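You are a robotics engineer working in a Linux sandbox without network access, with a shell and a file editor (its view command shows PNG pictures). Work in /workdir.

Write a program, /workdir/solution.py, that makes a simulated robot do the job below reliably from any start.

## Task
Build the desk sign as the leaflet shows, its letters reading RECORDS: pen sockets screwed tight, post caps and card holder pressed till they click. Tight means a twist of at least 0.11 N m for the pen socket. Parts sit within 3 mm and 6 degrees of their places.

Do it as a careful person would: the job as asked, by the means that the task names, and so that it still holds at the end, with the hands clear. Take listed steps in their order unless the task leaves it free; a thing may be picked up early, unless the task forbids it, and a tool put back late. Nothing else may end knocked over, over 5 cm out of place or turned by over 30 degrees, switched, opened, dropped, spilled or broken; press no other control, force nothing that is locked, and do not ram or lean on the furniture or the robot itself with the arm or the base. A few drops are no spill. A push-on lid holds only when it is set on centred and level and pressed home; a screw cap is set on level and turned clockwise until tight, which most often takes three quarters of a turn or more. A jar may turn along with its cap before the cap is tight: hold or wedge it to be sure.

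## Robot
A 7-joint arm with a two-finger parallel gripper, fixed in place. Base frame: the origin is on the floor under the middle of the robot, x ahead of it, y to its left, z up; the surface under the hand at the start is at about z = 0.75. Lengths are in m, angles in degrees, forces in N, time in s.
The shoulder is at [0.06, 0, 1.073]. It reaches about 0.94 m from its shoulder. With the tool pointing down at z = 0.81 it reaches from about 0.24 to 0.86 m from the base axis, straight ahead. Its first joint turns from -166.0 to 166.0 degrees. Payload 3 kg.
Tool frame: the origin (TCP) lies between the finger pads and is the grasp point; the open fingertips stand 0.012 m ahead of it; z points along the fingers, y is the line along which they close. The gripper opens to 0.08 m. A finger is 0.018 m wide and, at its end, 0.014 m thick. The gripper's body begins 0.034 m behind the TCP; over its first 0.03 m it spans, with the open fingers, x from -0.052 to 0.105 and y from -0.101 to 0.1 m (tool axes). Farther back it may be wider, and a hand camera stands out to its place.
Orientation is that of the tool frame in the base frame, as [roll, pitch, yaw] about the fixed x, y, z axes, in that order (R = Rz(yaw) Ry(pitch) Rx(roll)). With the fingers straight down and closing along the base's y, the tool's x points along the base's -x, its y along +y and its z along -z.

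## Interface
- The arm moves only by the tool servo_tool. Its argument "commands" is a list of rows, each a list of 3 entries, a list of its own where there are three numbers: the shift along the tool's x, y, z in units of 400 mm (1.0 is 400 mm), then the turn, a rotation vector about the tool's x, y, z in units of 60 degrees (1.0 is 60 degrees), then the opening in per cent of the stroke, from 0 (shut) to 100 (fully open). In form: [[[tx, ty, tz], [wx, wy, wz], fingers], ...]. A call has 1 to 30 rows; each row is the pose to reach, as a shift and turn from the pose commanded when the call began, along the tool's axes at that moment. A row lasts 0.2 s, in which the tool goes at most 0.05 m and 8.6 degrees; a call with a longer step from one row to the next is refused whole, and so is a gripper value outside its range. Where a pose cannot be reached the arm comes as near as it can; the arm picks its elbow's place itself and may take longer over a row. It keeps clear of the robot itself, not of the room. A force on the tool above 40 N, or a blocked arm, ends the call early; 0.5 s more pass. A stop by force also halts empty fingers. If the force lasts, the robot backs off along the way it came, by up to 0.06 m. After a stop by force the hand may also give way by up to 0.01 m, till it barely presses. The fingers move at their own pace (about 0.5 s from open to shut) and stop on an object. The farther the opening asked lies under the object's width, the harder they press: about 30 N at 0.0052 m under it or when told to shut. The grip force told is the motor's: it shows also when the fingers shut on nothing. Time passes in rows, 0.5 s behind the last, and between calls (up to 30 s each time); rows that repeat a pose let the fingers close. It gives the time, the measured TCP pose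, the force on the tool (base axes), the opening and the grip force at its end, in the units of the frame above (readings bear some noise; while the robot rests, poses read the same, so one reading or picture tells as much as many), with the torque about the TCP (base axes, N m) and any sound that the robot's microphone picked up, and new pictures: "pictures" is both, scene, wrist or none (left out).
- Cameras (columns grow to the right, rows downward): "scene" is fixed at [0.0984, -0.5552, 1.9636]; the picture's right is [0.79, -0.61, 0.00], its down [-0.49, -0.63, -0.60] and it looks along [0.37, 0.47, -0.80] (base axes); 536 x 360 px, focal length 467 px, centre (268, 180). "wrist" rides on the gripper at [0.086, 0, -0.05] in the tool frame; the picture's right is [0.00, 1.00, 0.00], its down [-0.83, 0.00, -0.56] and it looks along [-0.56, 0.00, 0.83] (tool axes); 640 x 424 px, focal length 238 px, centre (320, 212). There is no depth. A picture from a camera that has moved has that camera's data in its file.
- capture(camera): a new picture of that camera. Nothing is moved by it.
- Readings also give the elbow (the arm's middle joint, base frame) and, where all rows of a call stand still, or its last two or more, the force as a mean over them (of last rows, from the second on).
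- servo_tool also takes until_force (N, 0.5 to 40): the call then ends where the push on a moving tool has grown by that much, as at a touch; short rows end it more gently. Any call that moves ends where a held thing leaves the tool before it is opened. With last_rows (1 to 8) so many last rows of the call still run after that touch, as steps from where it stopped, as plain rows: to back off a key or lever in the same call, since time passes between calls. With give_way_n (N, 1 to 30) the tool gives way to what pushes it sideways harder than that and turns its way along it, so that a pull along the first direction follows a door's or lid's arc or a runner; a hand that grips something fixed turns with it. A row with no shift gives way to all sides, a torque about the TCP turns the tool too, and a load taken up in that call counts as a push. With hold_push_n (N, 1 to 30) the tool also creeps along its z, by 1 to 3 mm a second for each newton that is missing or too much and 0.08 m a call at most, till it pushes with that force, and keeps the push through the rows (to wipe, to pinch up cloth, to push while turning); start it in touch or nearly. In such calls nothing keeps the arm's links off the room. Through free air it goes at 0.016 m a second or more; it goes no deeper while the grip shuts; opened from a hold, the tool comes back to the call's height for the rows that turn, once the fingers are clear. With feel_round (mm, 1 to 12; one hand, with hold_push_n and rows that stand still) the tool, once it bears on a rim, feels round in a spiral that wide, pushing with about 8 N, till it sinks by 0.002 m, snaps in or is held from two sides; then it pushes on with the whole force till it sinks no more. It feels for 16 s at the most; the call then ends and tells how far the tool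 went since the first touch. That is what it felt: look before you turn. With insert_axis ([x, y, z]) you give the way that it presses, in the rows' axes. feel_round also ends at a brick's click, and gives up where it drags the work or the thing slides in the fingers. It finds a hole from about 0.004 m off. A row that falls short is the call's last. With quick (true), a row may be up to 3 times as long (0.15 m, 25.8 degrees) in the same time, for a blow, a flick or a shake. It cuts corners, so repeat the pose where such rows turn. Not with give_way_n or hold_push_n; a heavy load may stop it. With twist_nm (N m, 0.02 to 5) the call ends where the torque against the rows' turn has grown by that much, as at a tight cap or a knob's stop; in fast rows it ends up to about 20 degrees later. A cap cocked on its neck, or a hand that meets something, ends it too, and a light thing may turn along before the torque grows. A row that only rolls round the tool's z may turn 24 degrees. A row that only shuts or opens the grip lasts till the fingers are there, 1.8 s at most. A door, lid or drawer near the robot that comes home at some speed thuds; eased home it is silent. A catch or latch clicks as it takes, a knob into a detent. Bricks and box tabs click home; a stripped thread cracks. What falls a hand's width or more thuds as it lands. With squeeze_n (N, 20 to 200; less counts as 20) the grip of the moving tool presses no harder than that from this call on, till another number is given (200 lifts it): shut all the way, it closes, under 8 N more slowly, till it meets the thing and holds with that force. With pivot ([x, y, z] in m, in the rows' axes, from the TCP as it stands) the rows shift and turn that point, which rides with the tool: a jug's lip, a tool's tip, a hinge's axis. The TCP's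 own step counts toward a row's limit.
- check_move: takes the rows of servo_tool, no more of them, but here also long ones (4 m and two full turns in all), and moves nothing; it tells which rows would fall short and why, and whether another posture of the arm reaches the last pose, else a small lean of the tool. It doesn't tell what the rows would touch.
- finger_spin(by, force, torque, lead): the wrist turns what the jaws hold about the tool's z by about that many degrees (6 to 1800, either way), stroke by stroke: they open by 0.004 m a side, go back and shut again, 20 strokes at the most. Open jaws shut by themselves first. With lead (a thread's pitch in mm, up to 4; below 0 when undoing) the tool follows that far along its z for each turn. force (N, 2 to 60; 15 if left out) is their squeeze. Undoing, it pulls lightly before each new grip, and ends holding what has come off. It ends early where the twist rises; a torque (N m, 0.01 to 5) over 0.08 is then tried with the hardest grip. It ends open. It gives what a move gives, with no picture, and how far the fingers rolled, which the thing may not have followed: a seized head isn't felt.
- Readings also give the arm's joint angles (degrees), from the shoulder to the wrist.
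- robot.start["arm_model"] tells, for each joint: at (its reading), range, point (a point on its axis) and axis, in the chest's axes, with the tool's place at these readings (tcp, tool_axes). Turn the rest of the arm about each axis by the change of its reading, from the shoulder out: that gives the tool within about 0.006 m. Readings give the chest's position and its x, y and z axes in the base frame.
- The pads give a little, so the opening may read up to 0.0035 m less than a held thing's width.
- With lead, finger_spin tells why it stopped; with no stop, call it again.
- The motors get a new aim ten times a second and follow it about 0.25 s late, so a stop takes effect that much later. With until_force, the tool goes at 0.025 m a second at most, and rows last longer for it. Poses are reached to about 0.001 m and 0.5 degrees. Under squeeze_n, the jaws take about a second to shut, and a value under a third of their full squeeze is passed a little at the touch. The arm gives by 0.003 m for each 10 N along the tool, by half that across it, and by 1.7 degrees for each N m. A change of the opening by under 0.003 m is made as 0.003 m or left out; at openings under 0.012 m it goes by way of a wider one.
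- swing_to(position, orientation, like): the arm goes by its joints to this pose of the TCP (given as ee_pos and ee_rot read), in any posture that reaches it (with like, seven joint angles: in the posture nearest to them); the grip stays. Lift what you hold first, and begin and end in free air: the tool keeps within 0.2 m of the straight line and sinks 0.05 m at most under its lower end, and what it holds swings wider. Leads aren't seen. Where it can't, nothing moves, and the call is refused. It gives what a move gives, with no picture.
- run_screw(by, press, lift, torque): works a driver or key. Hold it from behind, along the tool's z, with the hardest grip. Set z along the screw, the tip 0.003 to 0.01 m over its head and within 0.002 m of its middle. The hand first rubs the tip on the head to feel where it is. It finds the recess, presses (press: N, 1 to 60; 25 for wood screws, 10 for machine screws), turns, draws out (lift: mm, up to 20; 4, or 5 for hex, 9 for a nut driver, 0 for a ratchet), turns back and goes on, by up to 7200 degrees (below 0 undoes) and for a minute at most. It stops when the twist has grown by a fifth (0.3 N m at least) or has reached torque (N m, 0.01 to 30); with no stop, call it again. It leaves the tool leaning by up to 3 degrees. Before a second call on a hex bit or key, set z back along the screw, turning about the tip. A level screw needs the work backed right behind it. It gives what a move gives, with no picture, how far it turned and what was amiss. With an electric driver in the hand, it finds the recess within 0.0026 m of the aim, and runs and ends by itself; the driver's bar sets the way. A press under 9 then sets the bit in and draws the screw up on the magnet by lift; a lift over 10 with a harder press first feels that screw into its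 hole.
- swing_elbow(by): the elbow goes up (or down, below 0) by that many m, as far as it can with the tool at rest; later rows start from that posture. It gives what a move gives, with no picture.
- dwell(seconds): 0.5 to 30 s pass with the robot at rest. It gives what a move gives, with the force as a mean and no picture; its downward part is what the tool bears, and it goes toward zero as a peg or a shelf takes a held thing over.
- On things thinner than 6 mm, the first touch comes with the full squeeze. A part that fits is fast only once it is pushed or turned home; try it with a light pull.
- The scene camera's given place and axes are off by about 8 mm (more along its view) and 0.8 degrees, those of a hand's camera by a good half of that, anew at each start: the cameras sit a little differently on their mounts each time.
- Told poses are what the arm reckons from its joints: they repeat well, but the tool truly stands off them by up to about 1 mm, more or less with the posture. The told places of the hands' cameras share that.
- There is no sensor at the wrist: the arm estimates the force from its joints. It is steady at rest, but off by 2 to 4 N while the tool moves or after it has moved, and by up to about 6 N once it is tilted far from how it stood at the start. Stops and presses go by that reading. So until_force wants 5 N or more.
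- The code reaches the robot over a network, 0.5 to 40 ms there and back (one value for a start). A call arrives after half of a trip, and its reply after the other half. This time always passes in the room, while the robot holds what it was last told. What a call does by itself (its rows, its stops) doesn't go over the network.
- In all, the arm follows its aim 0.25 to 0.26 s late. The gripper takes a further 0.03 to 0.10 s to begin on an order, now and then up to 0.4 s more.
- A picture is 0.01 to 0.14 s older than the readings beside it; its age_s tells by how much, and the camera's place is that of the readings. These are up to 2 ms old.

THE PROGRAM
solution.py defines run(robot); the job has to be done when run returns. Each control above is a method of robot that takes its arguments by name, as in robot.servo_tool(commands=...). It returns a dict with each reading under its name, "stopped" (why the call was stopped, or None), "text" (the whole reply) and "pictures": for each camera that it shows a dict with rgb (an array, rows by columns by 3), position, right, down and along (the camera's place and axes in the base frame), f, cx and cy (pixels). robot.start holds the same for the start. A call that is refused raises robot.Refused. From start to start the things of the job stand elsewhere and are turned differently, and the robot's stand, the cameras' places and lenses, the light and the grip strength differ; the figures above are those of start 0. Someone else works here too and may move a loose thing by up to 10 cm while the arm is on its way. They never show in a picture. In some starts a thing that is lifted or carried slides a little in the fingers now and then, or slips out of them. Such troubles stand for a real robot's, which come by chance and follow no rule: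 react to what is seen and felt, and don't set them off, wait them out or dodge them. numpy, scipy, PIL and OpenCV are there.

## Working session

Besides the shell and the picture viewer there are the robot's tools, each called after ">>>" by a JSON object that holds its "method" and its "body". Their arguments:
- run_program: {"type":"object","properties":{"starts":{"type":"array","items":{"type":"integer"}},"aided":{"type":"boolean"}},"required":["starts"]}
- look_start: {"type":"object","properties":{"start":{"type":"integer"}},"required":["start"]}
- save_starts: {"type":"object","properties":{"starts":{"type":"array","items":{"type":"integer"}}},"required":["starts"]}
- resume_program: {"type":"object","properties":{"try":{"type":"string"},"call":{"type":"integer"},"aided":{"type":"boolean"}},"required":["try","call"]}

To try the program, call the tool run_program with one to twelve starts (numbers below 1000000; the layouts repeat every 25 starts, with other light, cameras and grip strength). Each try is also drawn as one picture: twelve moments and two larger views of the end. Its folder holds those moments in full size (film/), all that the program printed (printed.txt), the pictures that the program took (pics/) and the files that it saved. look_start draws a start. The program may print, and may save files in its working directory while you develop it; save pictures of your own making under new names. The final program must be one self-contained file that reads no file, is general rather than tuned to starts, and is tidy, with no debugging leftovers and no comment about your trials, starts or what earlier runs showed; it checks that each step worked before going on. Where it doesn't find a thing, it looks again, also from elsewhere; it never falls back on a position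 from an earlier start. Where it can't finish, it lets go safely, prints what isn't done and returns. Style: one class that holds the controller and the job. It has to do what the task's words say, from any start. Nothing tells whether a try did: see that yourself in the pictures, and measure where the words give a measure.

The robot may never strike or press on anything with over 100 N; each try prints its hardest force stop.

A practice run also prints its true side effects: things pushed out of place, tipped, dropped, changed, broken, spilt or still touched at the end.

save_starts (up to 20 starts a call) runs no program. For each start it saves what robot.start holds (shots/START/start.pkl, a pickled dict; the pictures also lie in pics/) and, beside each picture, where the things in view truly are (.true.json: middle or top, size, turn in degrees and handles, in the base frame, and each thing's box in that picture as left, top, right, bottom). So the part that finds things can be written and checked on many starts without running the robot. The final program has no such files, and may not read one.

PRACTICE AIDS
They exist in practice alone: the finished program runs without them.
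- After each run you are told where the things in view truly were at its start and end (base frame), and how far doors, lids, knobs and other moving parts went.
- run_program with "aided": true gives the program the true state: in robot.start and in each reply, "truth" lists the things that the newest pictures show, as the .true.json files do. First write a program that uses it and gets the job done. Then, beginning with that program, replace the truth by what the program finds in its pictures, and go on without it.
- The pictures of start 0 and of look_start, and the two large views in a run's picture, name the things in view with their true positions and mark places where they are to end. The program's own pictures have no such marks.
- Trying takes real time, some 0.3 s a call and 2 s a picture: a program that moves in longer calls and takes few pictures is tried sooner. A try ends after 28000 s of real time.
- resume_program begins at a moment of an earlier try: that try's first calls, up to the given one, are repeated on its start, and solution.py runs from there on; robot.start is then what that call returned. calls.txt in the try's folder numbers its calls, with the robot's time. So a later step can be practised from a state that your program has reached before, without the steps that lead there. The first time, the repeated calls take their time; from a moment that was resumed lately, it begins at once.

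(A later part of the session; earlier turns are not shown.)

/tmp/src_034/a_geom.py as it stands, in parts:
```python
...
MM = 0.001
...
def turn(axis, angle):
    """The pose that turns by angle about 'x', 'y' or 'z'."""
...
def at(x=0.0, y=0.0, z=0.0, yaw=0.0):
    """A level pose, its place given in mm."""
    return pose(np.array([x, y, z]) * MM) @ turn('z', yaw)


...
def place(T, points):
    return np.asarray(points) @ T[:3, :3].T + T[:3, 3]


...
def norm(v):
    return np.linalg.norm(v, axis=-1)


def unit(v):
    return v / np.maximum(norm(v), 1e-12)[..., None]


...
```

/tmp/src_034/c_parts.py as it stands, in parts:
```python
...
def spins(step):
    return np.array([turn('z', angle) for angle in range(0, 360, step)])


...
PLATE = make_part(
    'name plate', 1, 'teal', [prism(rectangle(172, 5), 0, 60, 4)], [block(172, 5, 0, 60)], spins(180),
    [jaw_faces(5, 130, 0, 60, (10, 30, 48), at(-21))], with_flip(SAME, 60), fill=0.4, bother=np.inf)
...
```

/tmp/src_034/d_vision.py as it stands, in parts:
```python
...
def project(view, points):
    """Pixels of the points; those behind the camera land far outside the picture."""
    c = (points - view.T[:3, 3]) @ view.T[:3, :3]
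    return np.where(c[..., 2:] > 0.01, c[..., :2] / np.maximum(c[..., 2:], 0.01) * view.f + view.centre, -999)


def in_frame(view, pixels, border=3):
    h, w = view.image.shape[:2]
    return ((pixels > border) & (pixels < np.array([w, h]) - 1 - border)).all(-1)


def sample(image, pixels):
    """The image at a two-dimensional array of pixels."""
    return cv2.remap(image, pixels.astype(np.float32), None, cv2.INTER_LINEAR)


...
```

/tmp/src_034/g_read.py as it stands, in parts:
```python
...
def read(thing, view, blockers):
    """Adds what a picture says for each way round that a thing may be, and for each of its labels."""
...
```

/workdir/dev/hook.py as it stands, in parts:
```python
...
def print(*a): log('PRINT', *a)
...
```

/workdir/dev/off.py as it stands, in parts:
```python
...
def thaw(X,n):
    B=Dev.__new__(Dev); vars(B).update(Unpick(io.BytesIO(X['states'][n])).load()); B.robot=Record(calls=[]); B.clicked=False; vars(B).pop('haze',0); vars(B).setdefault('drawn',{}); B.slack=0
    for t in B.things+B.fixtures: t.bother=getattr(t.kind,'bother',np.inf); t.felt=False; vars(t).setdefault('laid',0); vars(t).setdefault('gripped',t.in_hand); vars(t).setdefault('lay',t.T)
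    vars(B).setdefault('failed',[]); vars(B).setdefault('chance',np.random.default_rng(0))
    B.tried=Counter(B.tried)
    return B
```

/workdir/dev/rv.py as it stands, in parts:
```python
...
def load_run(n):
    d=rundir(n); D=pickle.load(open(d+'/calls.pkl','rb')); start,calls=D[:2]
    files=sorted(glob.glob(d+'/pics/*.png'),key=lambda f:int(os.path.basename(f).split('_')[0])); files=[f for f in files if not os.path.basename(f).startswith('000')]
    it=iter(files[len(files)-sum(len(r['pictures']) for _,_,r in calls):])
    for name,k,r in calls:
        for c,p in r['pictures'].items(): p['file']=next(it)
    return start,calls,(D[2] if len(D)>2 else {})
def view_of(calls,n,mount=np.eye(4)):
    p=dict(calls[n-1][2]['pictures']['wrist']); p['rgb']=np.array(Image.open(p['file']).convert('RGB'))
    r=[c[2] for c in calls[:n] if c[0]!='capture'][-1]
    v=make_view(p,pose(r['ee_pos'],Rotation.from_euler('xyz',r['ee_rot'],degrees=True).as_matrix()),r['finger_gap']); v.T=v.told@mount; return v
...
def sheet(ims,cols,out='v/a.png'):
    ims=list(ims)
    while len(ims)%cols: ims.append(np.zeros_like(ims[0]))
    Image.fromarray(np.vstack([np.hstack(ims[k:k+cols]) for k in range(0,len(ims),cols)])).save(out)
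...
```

```bash
cd /workdir; cat src/i_look.py; cat dev/hook.py dev/build.py
```

```text
    def find_plinth(self):
        """Finds the plinth, and with it the camera's true place on the hand."""
        picture = self.robot.start['pictures']['scene']
        for eye in ((0, -100, 270), (0, -160, 330), (0, -60, 240)):
            self.site = site = plinth_site(picture)
            self.fixtures = [make_thing(LEAFLET, site @ at(-10, 120))]
            front = heading(site[:3, 1])
            views = [self.look_near(site, (0, 0, 20), eye, yaw=front, tilt=0)]
            turns = [site @ turn('z', angle) for angle in range(-10, 11)]
            T = best_start(PLINTH, turns, views, NO_BOXES, grid(70, 2), 200)[0]
            T, match = fit(PLINTH, T, views, NO_BOXES, FREE[:3] + FLAT[3:])
            self.site = shifted(T, (DESK - T[2, 3]) * UP)
            if match > 0.5:
                break
            picture = self.robot.capture(camera='scene')['pictures']['scene']
        else:
            raise Trouble('the plinth is not to be seen')
        self.fixtures = [make_thing(LEAFLET, self.site @ at(-10, 140))]
        for eye, yaw, tilt in (((0, -150, 170), 0, 15), ((-90, -50, 200), -70, 0), ((0, -30, 230), 0, -30),
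                               ((90, -50, 200), 70, 0), ((20, 20, 220), 150, -15)):
            views.append(self.look_near(self.site, (0, -25, 20), eye, yaw=front + yaw, tilt=tilt))
        self.site, self.mount = fit_mount(PLINTH, self.site, views)
        self.plinth = make_thing(PLINTH, self.site)
        self.fixtures.append(self.plinth)

    def tour(self, stops, height):
        """Pictures of the desk from the stops that the hand can get to."""
        views = []
        for point, eye in stops:
            try:
                views.append(self.look_near(self.site, (*point, 0), (*eye, height)))
            except Trouble:
                continue
        return views

    def survey(self):
        """Finds the trays, the leaflet and the parts."""
        views, found = self.tour(TOUR, 270), []
        for kind, T in ((LETTER_TRAY, at(-325, 15)), (FITTINGS_TRAY, at(325, 15)), (LEAFLET, at(-10, 152))):
            turns = [self.site @ T @ turn('z', angle) for angle in np.arange(-15, 15.1, 1.5)]
            T = best_start(kind, turns, views, NO_BOXES, grid(36, 3), 60)[0]
            found.append(make_thing(kind, *fit(kind, T, views, NO_BOXES, FLAT, (5, 4, 3, 2, 2))))
        self.trays, self.fixtures = found[:2], found + [self.plinth]
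        self.balance(views)
        self.search(views, PARTS)

    def balance(self, views):
        """Takes the camera's colour cast and brightness from the trays and the desk."""
        def colour(points):
            return np.median(np.vstack([sample(view.rgb, project(view, points)[None])[0][in_sight(view, points, NO_BOXES)]
                                        for view in views]), 0)
        self.gains[:] = WOOD / colour(np.vstack([place(tray.T, grid(100, 20, (TRAY_TOP,))) for tray in self.trays]))
        desk = place(self.site @ at(0, -210), grid(80, 10) * [5, 1, 1])
        self.gains *= min(DESK_SHADE / (self.gains * colour(desk)).mean(), 1)

    def missing(self, kind):
        return kind.count - sum(thing.kind is kind for thing in self.things)

    def adopt(self, guesses, least, views):
        """Takes the best of the guesses for true, as far as such parts are missing; what was wrong before counts less."""
        guesses = list(guesses)
        for thing in guesses:
            thing.worth = thing.score - 0.1 * sum(alike(thing, other) for other in self.lost)
        for thing in sorted(guesses, key=lambda guess: -guess.worth):
            hosts = [self.seated.get(host) for seat in self.tried if seat.kind is thing.kind for host in seat.hosts]
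            if (min(thing.score, thing.worth + 0.1) > least and self.missing(thing.kind)
                    and not any(overlap(thing, other) for other in self.things if other not in hosts)):
                blockers = self.blockers()
                self.things.append(thing)
                for view in views:
                    read(thing, view, blockers)

    def level(self, points, grow=0.0):
        """The height of the desk, tray or plinth at the points."""
        z = np.full(points.shape[:-1], self.site[2, 3])
        for top in self.fixtures:
            if top.kind is not LEAFLET:
                half = top.kind.boxes[0, 3, :3]
                over = (np.abs(place(inverse(top.T), points)[..., :2]) < half[:2] + grow).all(-1)
                z = np.where(over, np.maximum(z, top.T[2, 3] + 2 * half[2]), z)
        return z

    def levels(self, point):
        """The heights on which a part near the point may rest."""
        return sorted({float(self.level(point, grow)) for grow in (-0.015, 0, 0.015)})

    def at_rest(self, thing):
        """Whether a thing could lie so: not sunk into what bears it, and not in the air."""
        boxes = boxes_of(thing)[None]
        solid = [moved_boxes(top.T, LEAFLET.core) for top in self.fixtures if top.kind is LEAFLET]
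        return (middle(thing)[2] > self.level(middle(thing)) + 1 * MM and clearance(boxes, self.world(), 5 * MM)[0] < 5 * MM
                and clearance(boxes, np.vstack([moved_boxes(self.site, SURROUNDINGS[1:]), *solid]), 0)[0] > -8 * MM)

    def search(self, views, kinds):
        """Finds the parts of these kinds that are missing and that the views show."""
        blockers = self.blockers()
        berths = [(kind, self.trays[tray].T @ T) for tray, kind, T in BERTHS]
        berths += [(seat.kind, self.plinth.T @ seat.T) for seat in self.tried if seat not in self.seated]
        self.adopt([refined(kind, T, best_views(views, kind, T, blockers, 5), blockers)
                    for kind, T in berths if kind in kinds and self.missing(kind)], 0.3, views)
        x, y = np.meshgrid(np.arange(-600, 560, 4), np.arange(-400, 360, 4))
        points = place(self.site, np.dstack([x, y, 0 * x]) * MM)
        points[..., 2] = self.level(points)
        blockers, guesses = self.blockers(), []
        for kind in filter(self.missing, kinds):
            spots = itertools.chain(*zip(*(colour_spots(kind, points, height * MM, views, blockers) for height in kind.probes)))
            for count, spot in enumerate(itertools.islice(spots, 20), 1):
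                guesses += filter(self.at_rest, guess_at(kind, spot, self.levels(spot), views, blockers))
                good = {tuple(np.round(middle(g) / 0.02)) for g in guesses if g.kind is kind and g.score > 0.55}
                if count >= self.missing(kind) + 3 and len(good) >= self.missing(kind):
                    break
        self.adopt(guesses, 0.45, views)
        for kind in filter(self.missing, kinds):
            free = [g for g in guesses if g.kind is kind and not any(overlap(g, o) for o in self.things)]
            for guess in sorted(free, key=lambda g: -g.score)[:2]:
                self.adopt(filter(self.at_rest, guess_leaning(kind, middle(guess), views, self.blockers())), 0.45, views)

    def look_round(self, point, radius, height, count):
        """Pictures of a point from several sides."""
        x, y, _ = place(inverse(self.site), point) / MM
        turns = np.radians(-90 + 360 * np.arange(count) / count)
        return self.tour([((x, y), (x + radius * np.cos(a), y + radius * np.sin(a))) for a in turns], height)

    def seek(self, kind):
        """Looks for missing parts: where one was last, then all over the desk, each time from other places."""
        places = [middle(thing) for thing in self.lost if thing.kind is kind]
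        for wide in (False, True) if places else (True,):
            if self.missing(kind):
                stops = TOUR[::-1] + self.chance.uniform(-50, 50, (len(TOUR), 1, 2))
                views = self.tour(stops, 230) if wide else self.look_round(places[-1], 80, 220, 3)
                for top in (self.plinth, *self.trays):
                    self.follow_up(top, views)
                self.review(views)
                self.search(views, PARTS)

    def forget(self, thing):
        self.things.remove(thing)
        self.lost.append(thing)
        self.seated = {seat: other for seat, other in self.seated.items() if other is not thing}

    def review(self, views):
        """Forgets the things that the views should show well and don't."""
        fast = [self.seated.get(seat) for seat in self.fastened]
        for thing in [thing for thing in self.things if thing is not self.held and thing not in fast]:
            kind, blockers = thing.kind, self.blockers(thing)
            some = [view for view in best_views(views, kind, thing.T, blockers, 3) if norm(view.T[:3, 3] - middle(thing)) < 0.35
                    and edges_in_view(kind, thing.T, view, blockers).share > 0.6]
            if len(some) > 1 and fit(kind, thing.T, some, blockers, (1, 1, 1, 2, 2, 2), (3, 2, 2))[1] < 0.25:
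                self.forget(thing)

    def load(self, top):
        """The parts that stand on the plinth or on a tray."""
        return [thing for thing in self.things if thing is not self.held
                and (np.abs(place(inverse(top.T), middle(thing))[:2]) < top.kind.boxes[0, 3, :2]).all()]

    def follow_up(self, top, views, far=True):
        """Fits the plinth or a tray to new pictures, and moves all that stands on it along."""
        load = self.load(top)
        fixed = {thing: seat.T for seat, thing in self.seated.items()} if top is self.plinth else {
            thing: inverse(top.T) @ thing.T for thing in load}
        edges = np.vstack([top.kind.edges[:0]] + [moved_edges(T, thing.kind.edges) for thing, T in fixed.items()])
        shape = make_shape([top.kind.edges, edges[edges[:, 2] > 2 * top.kind.boxes[0, 3, 2]]],
                           [block(1, 1, 0, 1), top.kind.boxes[1:], *(moved_boxes(T, thing.kind.boxes) for thing, T in fixed.items())], True)
        blockers = self.blockers(top, *fixed)
        shown = sorted(((edges_in_view(shape, top.T, view, blockers).X, view) for view in views), key=lambda pair: -len(pair[0]))
        views = [view for points, view in shown[:6] if len(points) > (150 if far else 40)]
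        if not views:
            return 0.0
        T, match = fit(shape, top.T, views, blockers, FLAT, (5, 4, 3, 2, 2))
        for enough, shifts, angles in ((0.8, grid(9, 1), np.arange(-3, 4)), (0.4 * far, grid(105, 3), np.arange(-15, 16, 1.5))):
            if match < enough:
                turns = [spun(top.T, shown[0][0].mean(0), UP, angle) for angle in angles]
                start = best_start(shape, turns, views[:2], blockers, shifts, 150)[0]
                other, better = fit(shape, start, views, blockers, FLAT, (5, 4, 3, 2, 2))
                if better > 1.1 * match:
                    T, match = other, better
        if match > 0.3:
            for thing in load:
                thing.T = T @ inverse(top.T) @ thing.T
            top.T = T
        return match

    def check_plinth(self):
        """Looks at the whole plinth, which may have moved."""
        front = heading(self.plinth.T[:3, 1])
        views = [self.look_near(self.plinth.T, (0, -20, 20), (0, -110, 250), yaw=front, tilt=0)]
        if self.follow_up(self.plinth, views) < 0.35:
            raise Trouble('the plinth is not where it was')

    def refit(self, thing, view, reach=12):
        """Fits a thing that is at rest to one more picture; tells whether it may be there."""
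        kind, blockers = thing.kind, self.blockers(thing)
        turning = (kind.wobble, kind.wobble, 5) if leans_in_hole(kind, thing.T) else (0.01, 0.01, 5)
        if edges_in_view(kind, thing.T, view, blockers).share < 0.25:
            return True
        T, thing.score = sighted(kind, thing.T, view, blockers, (1.5, 1.5, 0.6), turning)
        if thing.score < 0.8:
            angles = np.linspace(-reach, reach, 7) * 0.04 / norm(kind.size) if abs(thing.T[2, 2]) < 0.97 or not kind.round else [0]
            turns, shifts = [spun(thing.T, middle(thing), UP, angle) for angle in angles], grid(reach, 0.75)
            if leans_in_hole(kind, thing.T):
                turns, shifts = leanings(kind, thing.T, 1.3 * reach), grid(1.5, 1.5)
            start = best_start(kind, turns, [view], blockers, shifts, 120)[0]
            other, match = sighted(kind, start, view, blockers, (3, 3, 0.6), turning)
            if match > 1.2 * thing.score + 0.05:
                T, thing.score = other, match
        if thing.score > 0.33:
            thing.T = shifted(T, (thing.T[2, 3] - T[2, 3]) * UP)
            read(thing, view, blockers)
        return thing.score > 0.33

    def make_sure_of(self, thing, view, reach=12):
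        if not self.refit(thing, view, reach):
            self.forget(thing)
            raise Trouble(f'the {thing.kind.name} is not where it was')

    def look_again(self, thing):
        """Finds out from close by which way up a part lies."""
        kind, views, blockers = thing.kind, self.look_round(middle(thing), 70, 160, 3), self.blockers(thing)
        guesses = [refined(kind, thing.T, views, blockers)]
        guesses += filter(self.at_rest, guess_at(kind, middle(thing), self.levels(middle(thing)), views, blockers))
        thing.T = max(guesses, key=lambda guess: guess.score).T

    def inspect(self, thing, sure):
        """Looks at a thing's telling faces, one after the other, till sure() holds."""
        normals = [thing.T[:3, 2], -thing.T[:3, 2]] + [thing.T[:3, 1], -thing.T[:3, 1]] * bool(thing.kind.prints)
        sights = [unit(normal + 0.9 * UP) for normal in normals if normal[2] > -0.5]
        for sight in sorted(sights, key=lambda sight: norm(middle(thing) + 0.15 * sight - self.tool[:3, 3])):
            if sure():
                break
            try:
                view = self.look_at(middle(thing), middle(thing) + 0.15 * sight)
            except Trouble:
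                continue
            self.make_sure_of(thing, view)
import pickle, time, traceback, functools
LOG, EXTRA, STATE, EXPERIMENT, OFFSET = [], {'trace': [], 'states': {}}, None, None, 0
import io, base64
SHARED = {n: v for n, v in globals().items() if isinstance(v, Record) and n.isupper()}
SHARED.update({'SEAT%d' % k: v for k, v in enumerate(globals().get('SEATS', []))})
class Pick(pickle.Pickler):
    def persistent_id(s, o):
        if isinstance(o, Record): return next((n for n, v in SHARED.items() if v is o), None)
    def reducer_override(s, o):
        return NotImplemented
class Unpick(pickle.Unpickler):
    def persistent_load(s, n): return SHARED[n]
    def find_class(s, m, n): return Record if n == 'Record' else super().find_class(m, n)
import sys, types
sys.modules.setdefault('rec', types.ModuleType('rec')).Record = Record; Record.__module__ = 'rec'
def freeze(B):
    f = io.BytesIO(); Pick(f).dump({k: v for k, v in vars(B).items() if k not in ('robot', 'reply')}); return f.getvalue()
import builtins
def log(*a): LOG.append(' '.join(map(str, a)))
def print(*a): log('PRINT', *a)
class Spy:
    def __init__(s, robot):
        s.robot, s.start, s.Refused, s.calls, s.pics = robot, robot.start, robot.Refused, [('skip', {}, {'pictures': {}})] * OFFSET, 0
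    def __getattr__(s, name):
        def call(**k):
            r = getattr(s.robot, name)(**k)
            slim = {a: b for a, b in r.items() if a != 'pictures'}
            slim['pictures'] = {c: {a: b for a, b in p.items() if a != 'rgb'} for c, p in (r.get('pictures') or {}).items()}
            s.calls.append((name, k, slim))
            o = ' '.join('%s=%s' % (a[:9], b) for a, b in k.items() if a not in ('commands', 'camera', 'insert_axis', 'squeeze_n'))
            extra = {a: b for a, b in r.items() if a not in ('time_s', 'ee_pos', 'ee_rot', 'ft_force', 'torque', 'finger_gap', 'finger_force', 'joint angles', 'elbow', 'chest position', 'chest axes', 'text', 'pictures', 'stopped', 'truth') and not a.startswith(('joints allow', 'stopped in', 'mean force', 'stops so'))}
            if name not in ('capture', 'swing_elbow') and (o or extra or r.get('stopped')):
                log('     #%d' % len(s.calls), name[:6], o, 'z %.1f' % (r['ee_pos'][2] * 1000 - 750), 'F', r['ft_force'], 'gap %.1f' % (r['finger_gap'] * 1000), (r.get('stopped') or '').replace('stopped in ', '').replace('the force on the tool changed by as much as was asked', 'touch').split(';')[0], extra or '')
            return r
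        return call
def brief(T, P):
    U = inverse(P) @ T; e = Rotation.from_matrix(U[:3, :3]).as_euler('xyz', degrees=True)
    return '(%.1f %.1f %.1f | %.1f %.1f %.1f)' % (*U[:3, 3] / MM, *e)
def delta(A, B, c=np.zeros(3), axes=np.eye(3)):
    return '[%.1f %.1f %.1f | %.1f %.1f %.1f]' % (*(place(B, c) - place(A, c)) @ axes / MM, *turn_between(A, B) @ axes)
class Dev(SignBuilder):
    def keep(s): EXTRA['states'][len(s.robot.calls)] = freeze(s)
    def work_on(s, seat):
        s.keep(); log('STEP', s.n(), SEATS.index(seat), seat.kind.name, seat.label); return super().work_on(seat)
    def misfit(s, thing, seat):
        m = super().misfit(thing, seat)
        if m < 3: log('   misfit %.2f' % m)
        return m
    def see_lean(s, pen, seat):
        super().see_lean(pen, seat); s.tr(pen.kind.name, pen.T); log('   LEAN', s.n(), pen.kind.name, np.round(pen.T[:3, 2] @ s.site[:3, :2] * 57.3, 1))
    def forget(s, thing): log('  FORGET', s.n(), thing.kind.name, brief(thing.T, s.site)); super().forget(thing)
    def adopt(s, *a):
        k = len(s.things); super().adopt(*a)
        if EXTRA.get('surveyed') or STATE:
            for t in s.things[k:]: log('  FOUND', s.n(), t.kind.name, '%.2f' % t.score, brief(t.T, s.site))
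    def bring_over(s, *a): s.keep(); log('  OVER', s.n()); r = s.goal = super().bring_over(*a); s.keep(); return r
    def n(s): return '#%d' % len(s.robot.calls)
    def tr(s, name, T): EXTRA['trace'].append((len(s.robot.calls), name, T)); EXTRA.update(mount=s.mount, gains=s.gains, plinth=s.site)
    def survey(s):
        super().survey(); EXTRA['surveyed'] = 1; log('SURVEY', s.n(), 'plinth', np.round(s.site[:3, 3], 4), round(heading(s.site[:3, 0]), 2), ' '.join(f'{t.kind.name[-6:]}:{t.score:.2f}' for t in s.things), 'missing', [k.name for k in PARTS if s.missing(k)])
    def refit(s, thing, view, *a):
        T = thing.T
        try: return super().refit(thing, view, *a)
        finally: s.tr(thing.kind.name, thing.T); log('   refit', s.n(), thing.kind.name, '%.2f' % thing.score, brief(thing.T, s.site), delta(T, thing.T, thing.kind.centre, s.site[:3, :3]), np.round(np.sort(np.max(thing.evidence, 1))[::-1][:2], 1) if len(thing.evidence) > 1 else '')
    def check_hold(s, view):
        T = s.held.T; super().check_hold(view); s.tr(s.held.kind.name, s.held.T); log('   hold', s.n(), '%.2f' % s.held.score, delta(T, s.held.T, s.held.kind.centre, s.tool[:3, :3]))
    def seat_seen(s, seat, view):
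        T = super().seat_seen(seat, view); log('   seat', delta(s.plinth.T @ seat.T, T, axes=s.site[:3, :3])); return T
    def take(s, thing, grip, label=None):
        log('  TAKE', s.n(), thing.kind.name, label, brief(thing.T, s.site), 'tool', brief(thing.T @ grip.T, s.site), 'open %.0f cost %.1f' % (grip.opening / MM, grip.cost), 'rough' if grip.rough else 'aside' if grip.then else 'home', 'cpu %.0f' % time.process_time())
        super().take(thing, grip, label)
    def slide(s, m):
        log('  SLIDE', s.n(), 'tray' if m.things[0] in s.trays else m.things[0].kind.name, brief(m.things[0].T, s.site), 'by', np.round(m.by @ s.site[:3, :3] / MM), 'tool', brief(m.tool, s.site), 'cost %.1f' % m.cost); super().slide(m)
    def insert(s, seat, *a):
        r = super().insert(seat, *a); log('   inserted', s.n(), delta(s.goal, s.held.T, axes=s.site[:3, :3])); return r
    def follow_up(s, top, views, *a):
        T = top.T; m = super().follow_up(top, views, *a); s.tr('plinth', s.plinth.T); log('   follow', s.n(), 'plinth' if top is s.plinth else 'tray', '%.2f' % m, delta(T, top.T, axes=s.site[:3, :3])); return m
    def seek(s, kind):
        m = s.missing(kind); super().seek(kind)
        if m: log('  SEEK', s.n(), kind.name, m, '->', s.missing(kind))
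def run(robot):
    spy = Spy(robot)
    try:
        if STATE:
            B = Dev.__new__(Dev); vars(B).update(Unpick(io.BytesIO(base64.b64decode(STATE))).load()); B.robot = spy
            vars(B).pop('haze', 0); vars(B).setdefault('drawn', {})
            B.reply = robot.start
            (EXPERIMENT or Dev.build)(B)
        else: (EXPERIMENT or Dev.run)(Dev(spy))
    except BaseException as e:
        log(traceback.format_exc()[-1500:]); log('CRASH', repr(e))
    finally:
        log('calls', len(spy.calls), 'cpu %.0f' % time.process_time())
        builtins.print('; '.join([l[:100].replace('PRINT ', '') for l, m in zip(LOG, [0] + LOG) if l.startswith(('PRINT', 'Traceb', 'calls', 'CRASH'))][-6:]))
        open('log.txt', 'w').write('\n'.join(LOG) + '\n')
        if type(robot).__name__ != 'Replay': pickle.dump((robot.start, spy.calls, EXTRA), open('calls.pkl', 'wb'))
"""build.py [hook files...] [state=RUN:CALL]"""
import sys,glob,pickle,base64
s=''.join(open(f).read() for f in sorted(glob.glob('src/*.py')))
for h in sys.argv[1:]:
    if h.startswith('state='):
        run,n=h[6:].split(':'); d=glob.glob(f'runs/{run}*')[0]; X=pickle.load(open(d+'/calls.pkl','rb'))[2]
        s+='\nOFFSET = %d\n'%(int(n)+(263 if run.startswith('016') else 0))
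        s+='\nSTATE = %r\n'%base64.b64encode(X['states'][int(n)]).decode()
    else: s+='\n'+open(h).read()
open('solution.py','w').write(s)
```

```bash
cd /workdir; cat src/f_find.py | sed -n 1,182p; cat dev/off.py | head -60; grep -n -A40 "STEP #2[0-9][0-9] 4 " runs/034_start125/log.txt | cut -c1-220 | head -70
```

```text
# ---------------------------------------------------------------- finding the parts

SIDES = np.array([np.eye(4), *(turn(axis, a) for axis in 'xy' for a in (90, -90)), turn('x', 180)])


def make_thing(kind, T, score=1.0):
    return Record(kind=kind, T=T, score=score, in_hand=None, laid=0, bother=getattr(kind, 'bother', np.inf),
                  evidence=np.zeros((len(kind.ways), len(kind.labels))) if kind in PARTS else None)


def boxes_of(*things):
    return np.vstack([NO_BOXES] + [moved_boxes(thing.T, thing.kind.boxes) for thing in things])


def middle(thing):
    return place(thing.T, thing.kind.centre)


def shift_all(things, by):
    for thing in things:
        thing.T = shifted(thing.T, by)


def spun(T, centre, axis, angle):
    return nudged(T, np.r_[0, 0, 0, np.radians(angle) * np.asarray(axis)], centre)


def set_down(kind, T, point):
    """The pose with the axes of T that has the part's underside over the point."""
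    T = pose(R=T[:3, :3])
    low = corners(moved_boxes(T, kind.boxes))[:, 2].min()
    return shifted(T, point - [*place(T, kind.centre)[:2], low])


def plinth_site(picture):
    """Roughly where the dark plinth lies between its two wooden trays, by the room's camera."""
    view, line = make_view(picture), np.arange(-1.1, 1.105, 0.01)
    X = np.stack(np.meshgrid(0.3 + line, line, [DESK + 0.015], indexing='ij'), -1)[:, :, 0]
    colours = sample(view.rgb, project(view, X)).astype(np.float32)
    warm = colours[..., 0] - colours[..., 2]
    warm = ramp(warm / np.percentile(warm[colours.any(-1)], 97), 0.2, 0.5).astype(np.float32)
    near, sites = grid(500, 10).reshape(101, 101, 3), []
    for yaw in range(-180, 180, 3):
        u, v, _ = place(turn('z', -yaw), near / MM).transpose(2, 0, 1)
        kernel = 0
        for left, right, front, back, weight in ((-440, -210, -95, 130, 1), (205, 445, -95, 130, 1), (-155, 155, -80, 75, -1),
                                                 (-450, 450, -200, -120, -1), (-520, -460, -100, 130, -0.3)):
            area = (u > left) & (u < right) & (v > front) & (v < back)
            kernel = kernel + weight * area / area.sum()
        vote = cv2.filter2D(warm, -1, kernel, borderType=cv2.BORDER_CONSTANT) - 9 * (X @ turn('z', yaw)[:3, 1] < 0.2)
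        sites.append((vote.max(), yaw, X.reshape(-1, 3)[vote.argmax()]))
    _, yaw, point = max(sites, key=lambda site: site[0])
    return pose([*point[:2], DESK]) @ turn('z', yaw)


def rests(kind):
    """For each side that a part can lie on, its turns that look different."""
    if 'rests' not in kind.cache:
        groups, seen, alike = [], np.zeros((0, 3, 3)), np.vstack(kind.ways[:, None] @ kind.twins)
        for side in SIDES:
            group = []
            for T in spins(10) @ side:
                if not (np.einsum('ij,nij->n', T[:3, :3], seen) > 2.98).any():
                    group.append(T)
                    seen = np.vstack([seen, (T @ alike)[:, :3, :3]])
            groups += [group] * bool(group)
        kind.cache['rests'] = groups
    return kind.cache['rests']


def best_views(views, kind, T, blockers, count):
    """The nearest of the views that show most of a part."""
    centre = place(T, kind.centre)
    views = [view for view in views if in_frame(view, project(view, centre))]
    worth = [edges_in_view(kind, T, view, blockers, 40).share ** 2 / norm(view.T[:3, 3] - centre) for view in views]
    return [views[k] for k in np.argsort(worth)[::-1][:count] if worth[k] > 0.2 * max(worth)]


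def likeness(kind, T, views, blockers):
    """How much the pictures look like the part at that pose, from 0 to 1."""
    match, fill, halo, shown = [], [], [], 0.0
    for view in views:
        edges = edges_in_view(kind, T, view, blockers, 200)
        if len(edges.X):
            offset, clear = seek_edges(view, edges, 2)
            like, rim = paint(view, kind.colour), edges.inward != 0
            inner = project(view, 0.65 * edges.X + 0.35 * place(T, kind.centre))
            outer = edges.pixels - 4 * edges.inward[:, None] * edges.normal
            match.extend(np.minimum(1.5 * clear / (1 + (offset / 0.9) ** 2), 1))
            fill.extend(sample(like, inner[None])[0] / 255)
            halo.extend(sample(like, outer[None])[0][rim] / 255)
            shown += edges.share
    if len(halo) < 12:
        return 0.0
    return np.mean(match) * min(np.mean(fill) / kind.fill, 1) * (1 - 0.7 * np.mean(halo)) * min(shown / 0.8, 1)


def leans_in_hole(kind, T):
    return kind.wobble > 1 and T[2, 2] > 0.9


def leaning(kind, T, a=0, b=0):
    """A pen's pose in the hole where it stands, if it leans by these angles."""
    return pose(place(T, kind.pivot)) @ turn('z', heading(T[:3, 0])) @ turn('x', a) @ turn('y', b) @ pose(-kind.pivot)


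def leanings(kind, T, reach=99):
    """The poses in which a pen may lean in its hole, up to reach (degrees) from T."""
    poses = [leaning(kind, T, a, b) for a, b, _ in grid(12, 1.5) / MM if np.hypot(a, b) < 13]
    return [T] + [U for U in poses if np.degrees(norm((U - T)[:3, 2])) < reach]


def refined(kind, T, views, blockers):
    """The part fitted to the views: leaning as it does in T, unless it plainly doesn't. A pen may lie either way."""
    if leans_in_hole(kind, T):
        T = best_start(kind, leanings(kind, T), views, blockers, grid(2, 2))[0]
    elif kind.wobble > 1:
        T = fit(kind, T, views, blockers, FLAT, (4, 4, 3, 2))[0]
        T = best_start(kind, T @ kind.ways, views, blockers, np.outer(np.arange(-25, 26) * MM, T[:3, 2]), 200)[0]
    level = fit(kind, T, views, blockers, FLAT, (3, 3, 2, 2))[0]
    free = fit(kind, level, views, blockers, FREE, (3, 3, 3, 2, 2))[0]
    level, free = (make_thing(kind, U, likeness(kind, U, views, blockers)) for U in (level, free))
    return free if free.score > 1.15 * level.score else level


def colour_spots(kind, ground, height, views, blockers):
    """The points, so high over a grid, at which the views agree on a patch of the part's colour; the best first."""
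    points = ground + height * UP
    total, weight = np.zeros(points.shape[:2]), np.zeros(points.shape[:2]) + 3
    for view in views:
        eye, pixels = view.T[:3, 3], project(view, points)
        shows = in_frame(view, pixels) & (norm(points - eye) < 0.5) & (eye[2] > points[..., 2] + 0.02)
        if shows.any():
            sight = points[shows] - eye
            shows[shows] = in_sight(view, points[shows] - sight / sight[:, 2:] * (height - 7 * MM), blockers)
            near = shows * norm(points - eye) ** -2.0
            total, weight = total + near * sample(paint(view, kind.colour), pixels) / 255, weight + near
    agreed = cv2.GaussianBlur(total / weight, (0, 0), 1.5) / kind.fill
    agreed -= cv2.GaussianBlur(agreed, (0, 0), 10)
    peaks = (agreed >= cv2.dilate(agreed, np.ones((7, 7)))) & (agreed > 0.15)
    return points[peaks][np.argsort(-agreed[peaks])]


def guess_at(kind, spot, levels, views, blockers):
    """The likeliest poses of a part that rests near the spot on one of the levels."""
    views = best_views(views, kind, set_down(kind, np.eye(4), np.r_[spot[:2], max(levels)]), blockers, 4)
    shifts = grid(min(max(kind.size) / MM / 2, 20), 2, (np.array(levels) - levels[0]) / MM)
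    starts = [best_start(kind, [set_down(kind, T, np.r_[spot[:2], levels[0]]) for T in group], views, blockers, shifts)
              for group in rests(kind)]
    top = max(vote for _, vote in starts)
    return [refined(kind, T, views, blockers) for T, vote in starts if vote > max(0.8 * top, 0.15)]


def guess_leaning(kind, centre, views, blockers):
    """The likeliest poses of a part that has its middle near the centre and may lean any way."""
    views = best_views(views, kind, pose(centre - kind.centre), blockers, 3)
    starts, shifts = [], grid(12, 3, range(-12, 13, 3))
    for group, lean in itertools.product(rests(kind), (20, 40)):
        turns = [way @ turn('x', lean) @ way.T @ T for T in group[::2] for way in spins(45)]
        poses = [shifted(T, centre - place(T, kind.centre)) for T in turns]
        starts.append(best_start(kind, poses, views, blockers, shifts, 40))
    starts.sort(key=lambda start: -start[1])
    return [refined(kind, fit(kind, T, views, blockers, FREE, (6, 5, 4, 4))[0], views, blockers) for T, _ in starts[:4]]


def same_pose(A, B, mm, degrees):
    return norm((A - B)[:3, 3]) < mm * MM and norm(turn_between(A, B)) < degrees


def alike(a, b):
    """Whether two things are the same part in much the same pose."""
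    if a.kind is not b.kind or norm(middle(a) - middle(b)) > 8 * MM:
        return False
    return np.einsum('ij,nij->n', a.T[:3, :3], (b.T @ np.vstack(b.kind.ways[:, None] @ b.kind.twins))[:, :3, :3]).max() > 2.9


def overlap(a, b):
    """Whether two things would be in one another."""
    if norm(middle(a) - middle(b)) > (norm(a.kind.size) + norm(b.kind.size)) / 2:
        return False
    return clearance(boxes_of(a)[None], boxes_of(b), 0)[0] < -4 * MM
"""exec this for offline work on a run: thaw(run, call) gives the builder's state."""
_n=__name__; __name__='x'
exec(open('dev/rv.py').read())
for _f in ['\n'.join(open(f).read() for f in sorted(glob.glob('src/[h-z]_*.py'))), open('dev/hook.py').read()]: exec(_f)
del print; __name__=_n
def thaw(X,n):
    B=Dev.__new__(Dev); vars(B).update(Unpick(io.BytesIO(X['states'][n])).load()); B.robot=Record(calls=[]); B.clicked=False; vars(B).pop('haze',0); vars(B).setdefault('drawn',{}); B.slack=0
    for t in B.things+B.fixtures: t.bother=getattr(t.kind,'bother',np.inf); t.felt=False; vars(t).setdefault('laid',0); vars(t).setdefault('gripped',t.in_hand); vars(t).setdefault('lay',t.T)
    vars(B).setdefault('failed',[]); vars(B).setdefault('chance',np.random.default_rng(0))
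    B.tried=Counter(B.tried)
    return B
128:STEP #254 4 name plate  
129-  TAKE #254 name plate None (-325.5 114.1 8.0 | 0.0 0.0 0.0) tool (-304.5 114.1 42.0 | -180.0 0.0 0.0) open 11 cost 0.3 home cpu 50
130-   refit #258 name plate 0.83 (-325.2 113.6 8.0 | 0.0 0.0 -0.0) [0.3 -0.5 0.0 | 0.0 -0.0 -0.1] [0. 0.]
131-     #260 servo_ until_for=9 z 41.2 F [0.3, 1.5, 1.9] gap 19.1  
132-   refit #261 name plate 0.66 (-324.9 113.9 8.0 | 0.0 0.0 0.1) [0.3 0.3 0.0 | 0.0 0.0 0.1] [0. 0.]
133-  OVER #263
134-     #264 servo_  z 168.7 F [2.5, 1.3, 0.9] gap 0.0 row 5: the held thing left the tool 
135-  FORGET #264 name plate (-305.3 109.1 134.8 | -0.1 -0.1 0.1)
136-PRINT the name plate slipped out
137:STEP #266 4 name plate  
138-   follow #275 plinth 0.67 [-1.1 -0.4 -0.0 | 0.0 -0.0 0.1]
139-   follow #275 tray 0.66 [0.1 0.2 -0.0 | -0.0 -0.0 0.0]
140-   follow #275 tray 0.00 [0.0 0.0 0.0 | 0.0 0.0 0.0]
141-  FORGET #275 letter (-351.4 150.1 -0.0 | -0.0 0.0 169.8)
142-  FOUND #275 letter 0.85 (-347.9 160.6 -0.0 | -0.0 0.0 146.4)
143-  FOUND #275 name plate 0.58 (-311.3 77.9 16.5 | 90.0 0.0 169.0)
144-  SEEK #275 name plate 1 -> 0
145-  FORGET #275 name plate (-311.3 77.9 16.5 | 90.0 0.0 169.0)
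146-PRINT there is no room to take the name plate
147:STEP #277 4 name plate  
148-   follow #285 plinth 0.68 [0.3 -0.6 -0.0 | 0.0 -0.0 -0.0]
149-   follow #285 tray 0.70 [0.1 -0.1 -0.0 | -0.0 0.0 -0.2]
150-   follow #285 tray 0.00 [0.0 0.0 0.0 | 0.0 0.0 0.0]
151-  FOUND #285 name plate 0.85 (-328.9 81.6 16.5 | 90.0 0.0 169.1)
152-  SEEK #285 name plate 1 -> 0
153-  FORGET #285 name plate (-328.9 81.6 16.5 | 90.0 0.0 169.1)
154-PRINT there is no room to take the name plate
155:STEP #287 4 name plate  
156-   follow #294 plinth 0.65 [-0.5 0.6 -0.0 | 0.0 -0.0 0.1]
157-   follow #294 tray 0.67 [-0.1 0.3 -0.0 | -0.0 -0.0 0.0]
158-   follow #294 tray 0.00 [0.0 0.0 0.0 | 0.0 0.0 0.0]
159-  FOUND #294 name plate 0.84 (-329.1 81.8 16.5 | 90.0 0.0 169.1)
160-  SEEK #294 name plate 1 -> 0
161-  FORGET #294 name plate (-329.1 81.8 16.5 | 90.0 0.0 169.1)
162-PRINT there is no room to take the name plate
163:STEP #296 4 name plate  
164-   follow #305 plinth 0.68 [0.1 0.1 -0.0 | 0.0 -0.0 -0.0]
165-   follow #305 tray 0.70 [0.1 0.1 -0.0 | -0.0 0.0 0.0]
166-   follow #305 tray 0.00 [0.0 0.0 0.0 | 0.0 0.0 0.0]
167-  FOUND #305 name plate 0.84 (-329.1 81.8 16.5 | 90.0 0.0 169.1)
168-  SEEK #305 name plate 1 -> 0
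169-  FORGET #305 name plate (-329.1 81.8 16.5 | 90.0 0.0 169.1)
170-PRINT there is no room to take the name plate
171-  SLIDE #307 tray (325.0 -101.9 -0.0 | -0.0 -0.0 -0.4) by [ -0. 117.   0.] tool (294.0 -239.7 16.0 | -180.0 -15.0 -90.4) cost 9.3
172-     #312 servo_ until_for=9 z 16.6 F [0.1, -0.6, 1.6] gap 80.0  
173-     #313 servo_ until_for=12 z 16.9 F [-1.8, -0.6, 3.2] gap 80.0  
174-     #314 servo_ until_for=12 z 16.7 F [-2.9, -1.2, 4.6] gap 80.0  
175-     #315 servo_ until_for=12 z 16.6 F [-3.4, -0.1, 3.9] gap 80.0  
176-   follow #318 tray 0.52 [0.3 -6.2 -0.0 | 0.0 -0.0 -0.5]
177-PRINT not done: name plate, post cap, post cap, card holder, inkpot, clip pot, card pack, letter R, letter E, letter C, letter O, letter R, letter D, letter S, red pen, blue pen
178-calls 320 cpu 188
```

```bash
cd /workdir; cat dev/rv.py | head -70; cat src/d_vision.py | sed -n 1,80p
```

```text
"""rv.py RUN [half=mm] N N ... : the pictures of those calls, cut round the fitted thing, with the fit drawn."""
import sys,pickle,glob,os
for f in sorted(glob.glob('src/[a-g]_*.py')): exec(compile(open(f).read(),f,'exec'))
from PIL import Image
KIND={k.name:k for k in PARTS}
def rundir(n): 
    g=glob.glob(f'runs/{n}*' if '_' not in n else f'runs/{n}'); return g[0]
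def load_run(n):
    d=rundir(n); D=pickle.load(open(d+'/calls.pkl','rb')); start,calls=D[:2]
    files=sorted(glob.glob(d+'/pics/*.png'),key=lambda f:int(os.path.basename(f).split('_')[0])); files=[f for f in files if not os.path.basename(f).startswith('000')]
    it=iter(files[len(files)-sum(len(r['pictures']) for _,_,r in calls):])
    for name,k,r in calls:
        for c,p in r['pictures'].items(): p['file']=next(it)
    return start,calls,(D[2] if len(D)>2 else {})
def view_of(calls,n,mount=np.eye(4)):
    p=dict(calls[n-1][2]['pictures']['wrist']); p['rgb']=np.array(Image.open(p['file']).convert('RGB'))
    r=[c[2] for c in calls[:n] if c[0]!='capture'][-1]
    v=make_view(p,pose(r['ee_pos'],Rotation.from_euler('xyz',r['ee_rot'],degrees=True).as_matrix()),r['finger_gap']); v.T=v.told@mount; return v
def crop(v,X,half,size=320,gam=.8):
    c=project(v,np.array(X)); d=norm(np.array(X)-v.T[:3,3]); h=half*MM*v.f/d; s=size/2/h
    M=np.array([[-s,0,size/2+s*c[0]],[0,-s,size/2+s*c[1]]])
    im=cv2.warpAffine(v.rgb,M,(size,size),flags=cv2.INTER_CUBIC).clip(0,255)
    return (255*(im/255)**gam).astype(np.uint8),M
def dots(im,M,sh,T,v,col=(255,0,255),blockers=NO_BOXES):
    for p in edges_in_view(sh,T,v,blockers).pixels: cv2.circle(im,tuple(np.round(M@[*p,1]).astype(int).tolist()),1 if len(im)>330 else 0,col,-1)
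def sheet(ims,cols,out='v/a.png'):
    ims=list(ims)
    while len(ims)%cols: ims.append(np.zeros_like(ims[0]))
    Image.fromarray(np.vstack([np.hstack(ims[k:k+cols]) for k in range(0,len(ims),cols)])).save(out)
if __name__=='__main__':
    start,calls,X=load_run(sys.argv[1]); a=sys.argv[2:]; o=dict(x.split('=') for x in a if '=' in x); ims=[]
    size=int(o.get('size',320))
    for n in [int(x) for x in a if '=' not in x]:
        n=next(k for k in range(n,len(calls)+1) if 'wrist' in calls[k-1][2]['pictures'])
        v=view_of(calls,n,X.get('mount',np.eye(4))); tr=[t for t in X.get('trace',[]) if t[0]==n]
        if o.get('full'): im=np.ascontiguousarray(v.rgb[::-1,::-1]); M=np.array([[-1,0,639],[0,-1,423.]])
        else: im,M=crop(v,place(tr[0][2],KIND[tr[0][1]].centre) if tr and tr[0][1] in KIND else v.tool[:3,3],float(o.get('half',50)),size)
        for _,name,T in tr*int(o.get('dots',1)): dots(im,M,KIND.get(name,PLINTH),T,v,(255,0,255) if name in KIND else (0,255,0))
        cv2.putText(im,str(n),(2,12),0,.45,(0,255,255)); ims.append(im)
    sheet(ims,min(len(ims),int(o.get('cols',2 if o.get('full') else 1280//size))))

# ---------------------------------------------------------------- pictures

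# How far a fit may go from where it starts: shifts (mm) and turns (degrees), by x, y and z.
FREE, FLAT = (5, 5, 5, 10, 10, 10), (5, 5, 0.01, 0.01, 0.01, 10)


def make_view(picture, tool=None, gap=0.0):
    """A picture, as brightness and two hues, with its camera's told pose; the hand's goes by the tool's."""
    axes = np.array([picture['right'], picture['down'], picture['along']]).T
    told = pose(picture['position'], Rotation.from_matrix(axes).as_matrix()) if tool is None else tool @ CAMERA
    rgb = cv2.GaussianBlur(picture['rgb'].astype(np.float32), (0, 0), 0.7)
    hues = -np.diff(np.log(rgb + 20), axis=2)
    fingers = NO_BOXES if tool is None else moved_boxes(tool, finger_boxes(gap))
    return Record(rgb=picture['rgb'], image=np.dstack([1.7 * rgb.mean(2), 90 * hues]), told=told, T=told, tool=tool,
                  f=picture['f'], centre=np.array([picture['cx'], picture['cy']]) - 0.5, fingers=fingers,
                  gains=np.ones(3), maps={})


def project(view, points):
    """Pixels of the points; those behind the camera land far outside the picture."""
    c = (points - view.T[:3, 3]) @ view.T[:3, :3]
    return np.where(c[..., 2:] > 0.01, c[..., :2] / np.maximum(c[..., 2:], 0.01) * view.f + view.centre, -999)


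def in_frame(view, pixels, border=3):
    h, w = view.image.shape[:2]
    return ((pixels > border) & (pixels < np.array([w, h]) - 1 - border)).all(-1)


def sample(image, pixels):
    """The image at a two-dimensional array of pixels."""
    return cv2.remap(image, pixels.astype(np.float32), None, cv2.INTER_LINEAR)


def in_sight(view, points, blockers):
    eye = view.T[:3, 3]
    return (in_frame(view, project(view, points)) & ~hidden(eye, points, view.fingers, 0.5 * MM)
            & ~hidden(eye, points, blockers, -0.5 * MM))


def edges_in_view(shape, T, view, blockers, most=None):
    """The shape's edge points that show, with their pixels and normals in the picture.

    Bright is the side of the normal on which an edge is brighter, where that is known, and
    inward the side on which the shape lies, where the edge is part of its outline.
    """
    rows = shape.edges
    sight = place(inverse(T), view.T[:3, 3]) - rows[:, :3]
    facing = ((rows[:, 6:9] * sight).sum(1) > 0).astype(int) + ((rows[:, 9:12] * sight).sum(1) > 0)
    keep = np.flatnonzero((facing >= rows[:, 12]) & (facing <= rows[:, 13]))
    if most and len(keep) > most:
        keep = keep[np.linspace(0, len(keep) - 1, most).astype(int)]
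    X, whole = place(T, rows[keep, :3]), len(keep)
    shows = in_sight(view, X, blockers)
    if shape.hides_itself:
        shows &= ~hidden(view.T[:3, 3], X, moved_boxes(T, shape.boxes), -0.7 * MM)
    rows, facing, X = rows[keep[shows]], facing[keep[shows]], X[shows]
    steps = np.array([0 * X, rows[:, 3:6], rows[:, 14:17], -rows[:, 6:9] - rows[:, 9:12]])
    pixels, along, bright, inward = project(view, X + MM * steps @ T[:3, :3].T)
    normal = unit(along - pixels)[:, ::-1] * [-1, 1]
    bright, inward = (np.sign(((side - pixels) * normal).sum(1)) for side in (bright, inward))
    return Record(X=X, pixels=pixels, normal=normal, bright=bright, inward=inward * (facing == 1),
                  share=len(X) / max(whole, 1))


def seek_edges(view, edges, reach):
    """For each point, how far along its normal the picture has an edge, and how clear it is."""
    steps = np.arange(-reach - 2, reach + 3)
    line = edges.pixels[:, None] + steps[:, None] * edges.normal[:, None]
    aside = edges.normal[:, None, ::-1] * [1, -1]
    before, on, after = (sample(view.image, line + k * aside) for k in (-1, 0, 1))
    profile = (before + on + after) / 3
    across, along = (profile[:, 2:] - profile[:, :-2]) / 2, (after - before)[:, 2:-2] / 2
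    strength = norm(across) * (across[..., 0] * edges.bright[:, None] >= 0)
    left, mid, right = strength[:, :-2], strength[:, 1:-1], strength[:, 2:]
    square = np.maximum(mid ** 2 - 3 * norm(along) ** 2, 0)
    clear = square / (square + 4.0 ** 2) * (mid >= left) * (mid > right)
    best = (clear * mid ** 0.25 * np.exp(-0.5 * (steps[2:-2] / reach) ** 2)).argmax(1)
    left, mid, right, clear = (a[np.arange(len(best)), best] for a in (left, mid, right, clear))
```

```bash
cd /workdir; cat > dev/t60.py <<'EOF'
exec(open('dev/off.py').read())
def rect(v,frame,w=180,h=68,s=3):
    x,y=np.meshgrid((np.arange(w*s)-w*s/2+.5)/s,(h*s/2-.5-np.arange(h*s))/s)
    return sample(v.rgb,project(v,place(frame,np.dstack([x,y,0*x])*MM)))
ims=[]
for run in ('034_start125','034_start107','034_start113'):
    start,calls,X=load_run(run)
    n=min(X['states']); B=thaw(X,n); P=[t for t in B.things if t.kind is PLATE][0]
    for side in spins(180):
        F=P.T@side@at(0,-2.5,30)@turn('x',90); best=[]
        for k in range(1,n):
            if 'wrist' in calls[k-1][2]['pictures']:
                v=view_of(calls,k,X['mount']); s=v.T[:3,3]-F[:3,3]
                if in_frame(v,project(v,F[:3,3])): best.append((unit(s)@F[:3,2]/norm(s),k,v))
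        w,k,v=max(best,key=lambda b:b[0]); print(run,k,w); ims.append(rect(v,F))
start,calls,X=load_run('034_start125'); B=thaw(X,277)
P=[t for t in thaw(X,296).lost if t.kind is PLATE][-1]
for k in (282,285):
    k=next(j for j in range(k,len(calls)+1) if 'wrist' in calls[j-1][2]['pictures'])
    ims.append(rect(view_of(calls,k,X['mount']),P.T@at(0,2.5,30)@turn('x',90)))
sheet(ims,2)
EOF
OMP_NUM_THREADS=1 python dev/t60.py
```

```text
034_start125 22 1.9936564789416398
034_start125 29 1.0104985745234207
034_start107 23 2.018867046031042
034_start107 29 0.9979711191613692
034_start113 23 2.019961645990436
034_start113 29 1.0519523031802616
```

View /workdir/v/a.png

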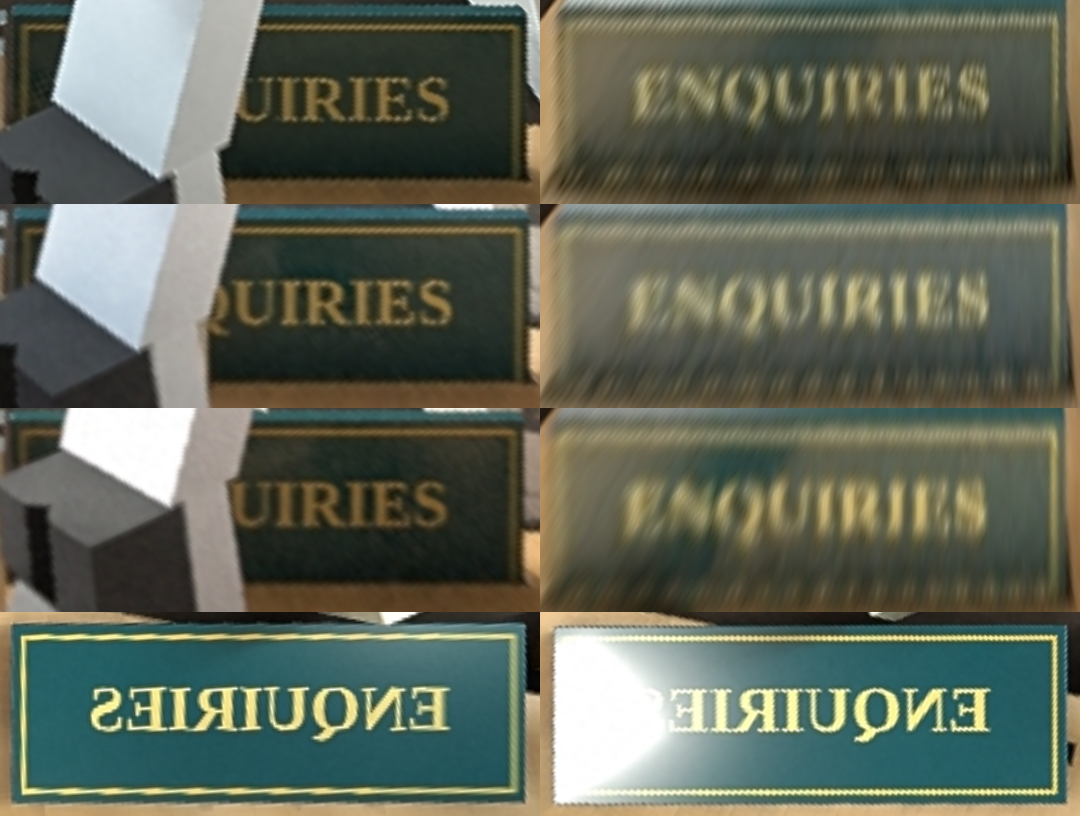

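```bash
cd /workdir; cp -r src /tmp/src_035pre; cat > dev/t61.py <<'EOF'
exec(open('dev/off.py').read())
def rect(v,frame,w,h,s=4):
    x,y=np.meshgrid((np.arange(w*s)-w*s/2+.5)/s,(h*s/2-.5-np.arange(h*s))/s)
    return sample(v.rgb,project(v,place(frame,np.dstack([x,y,0*x])*MM)))
start,calls,X=load_run('034_start125')
P=[t for t in thaw(X,296).lost if t.kind is PLATE][-1]
k=next(j for j in range(282,len(calls)+1) if 'wrist' in calls[j-1][2]['pictures'])
v=view_of(calls,k,X['mount'])
F=P.T@turn('z',180)@at(0,-2.5,30)@turn('x',90)
im=rect(v,F,180,68); 
for x in range(0,720,40): cv2.line(im,(x,0),(x,6),(255,0,0))
for y in range(16,272,40): cv2.line(im,(0,y),(6,y),(255,0,0))
sheet([im],1)
for cell in (2.0,):
  W,H=124,22
  g=rect(v,F@at(0,0.5,0),W,H)[...,0].astype(float); g=cv2.resize(g,(int(W/cell),int(H/cell)),interpolation=cv2.INTER_AREA)
  lo,hi=np.percentile(g,20),np.percentile(g,97)
  for r in np.clip(np.round((g-lo)/(hi-lo)*3),0,3).astype(int): print(''.join('.:+#'[c] for c in r))
EOF
OMP_NUM_THREADS=1 python dev/t61.py
```

```text
..............................................................
.:+++++::++:.:+:.:++++:.:++:.:++:++::+++::..:++::+++::..:++:..
.:##::::.+#+..+..#+..+#:.+#:..+:.+#..+#.:#+..+#..##..::.#:.::.
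.:++..:..++#+.+.:#:..:#+.+#:..+..+#..+#..##..##..##..:.:#+....
..+#++:..+:+#:+.+#:...#+.+#...+..+#..+#::#+..##..##:+:..+##+..
..++:::..+.:##+.+#:...#+.+#...+..+#..+#+#+...+#..##:::...:+#+.
..++...:.+..:##.:#:..:#+.+#:..+..+#..+#.+#:..##..##...:::..+#.
.:+#:::+.+:..:#..+#::++..:#+:++..+#..+#:.##:.##..##:::+:+::++.
.::::::::+:...:...::##:...::+:..:::::+::.:++:::::++::::.:++:..
....................:##:......................................
......................:.......................................
```

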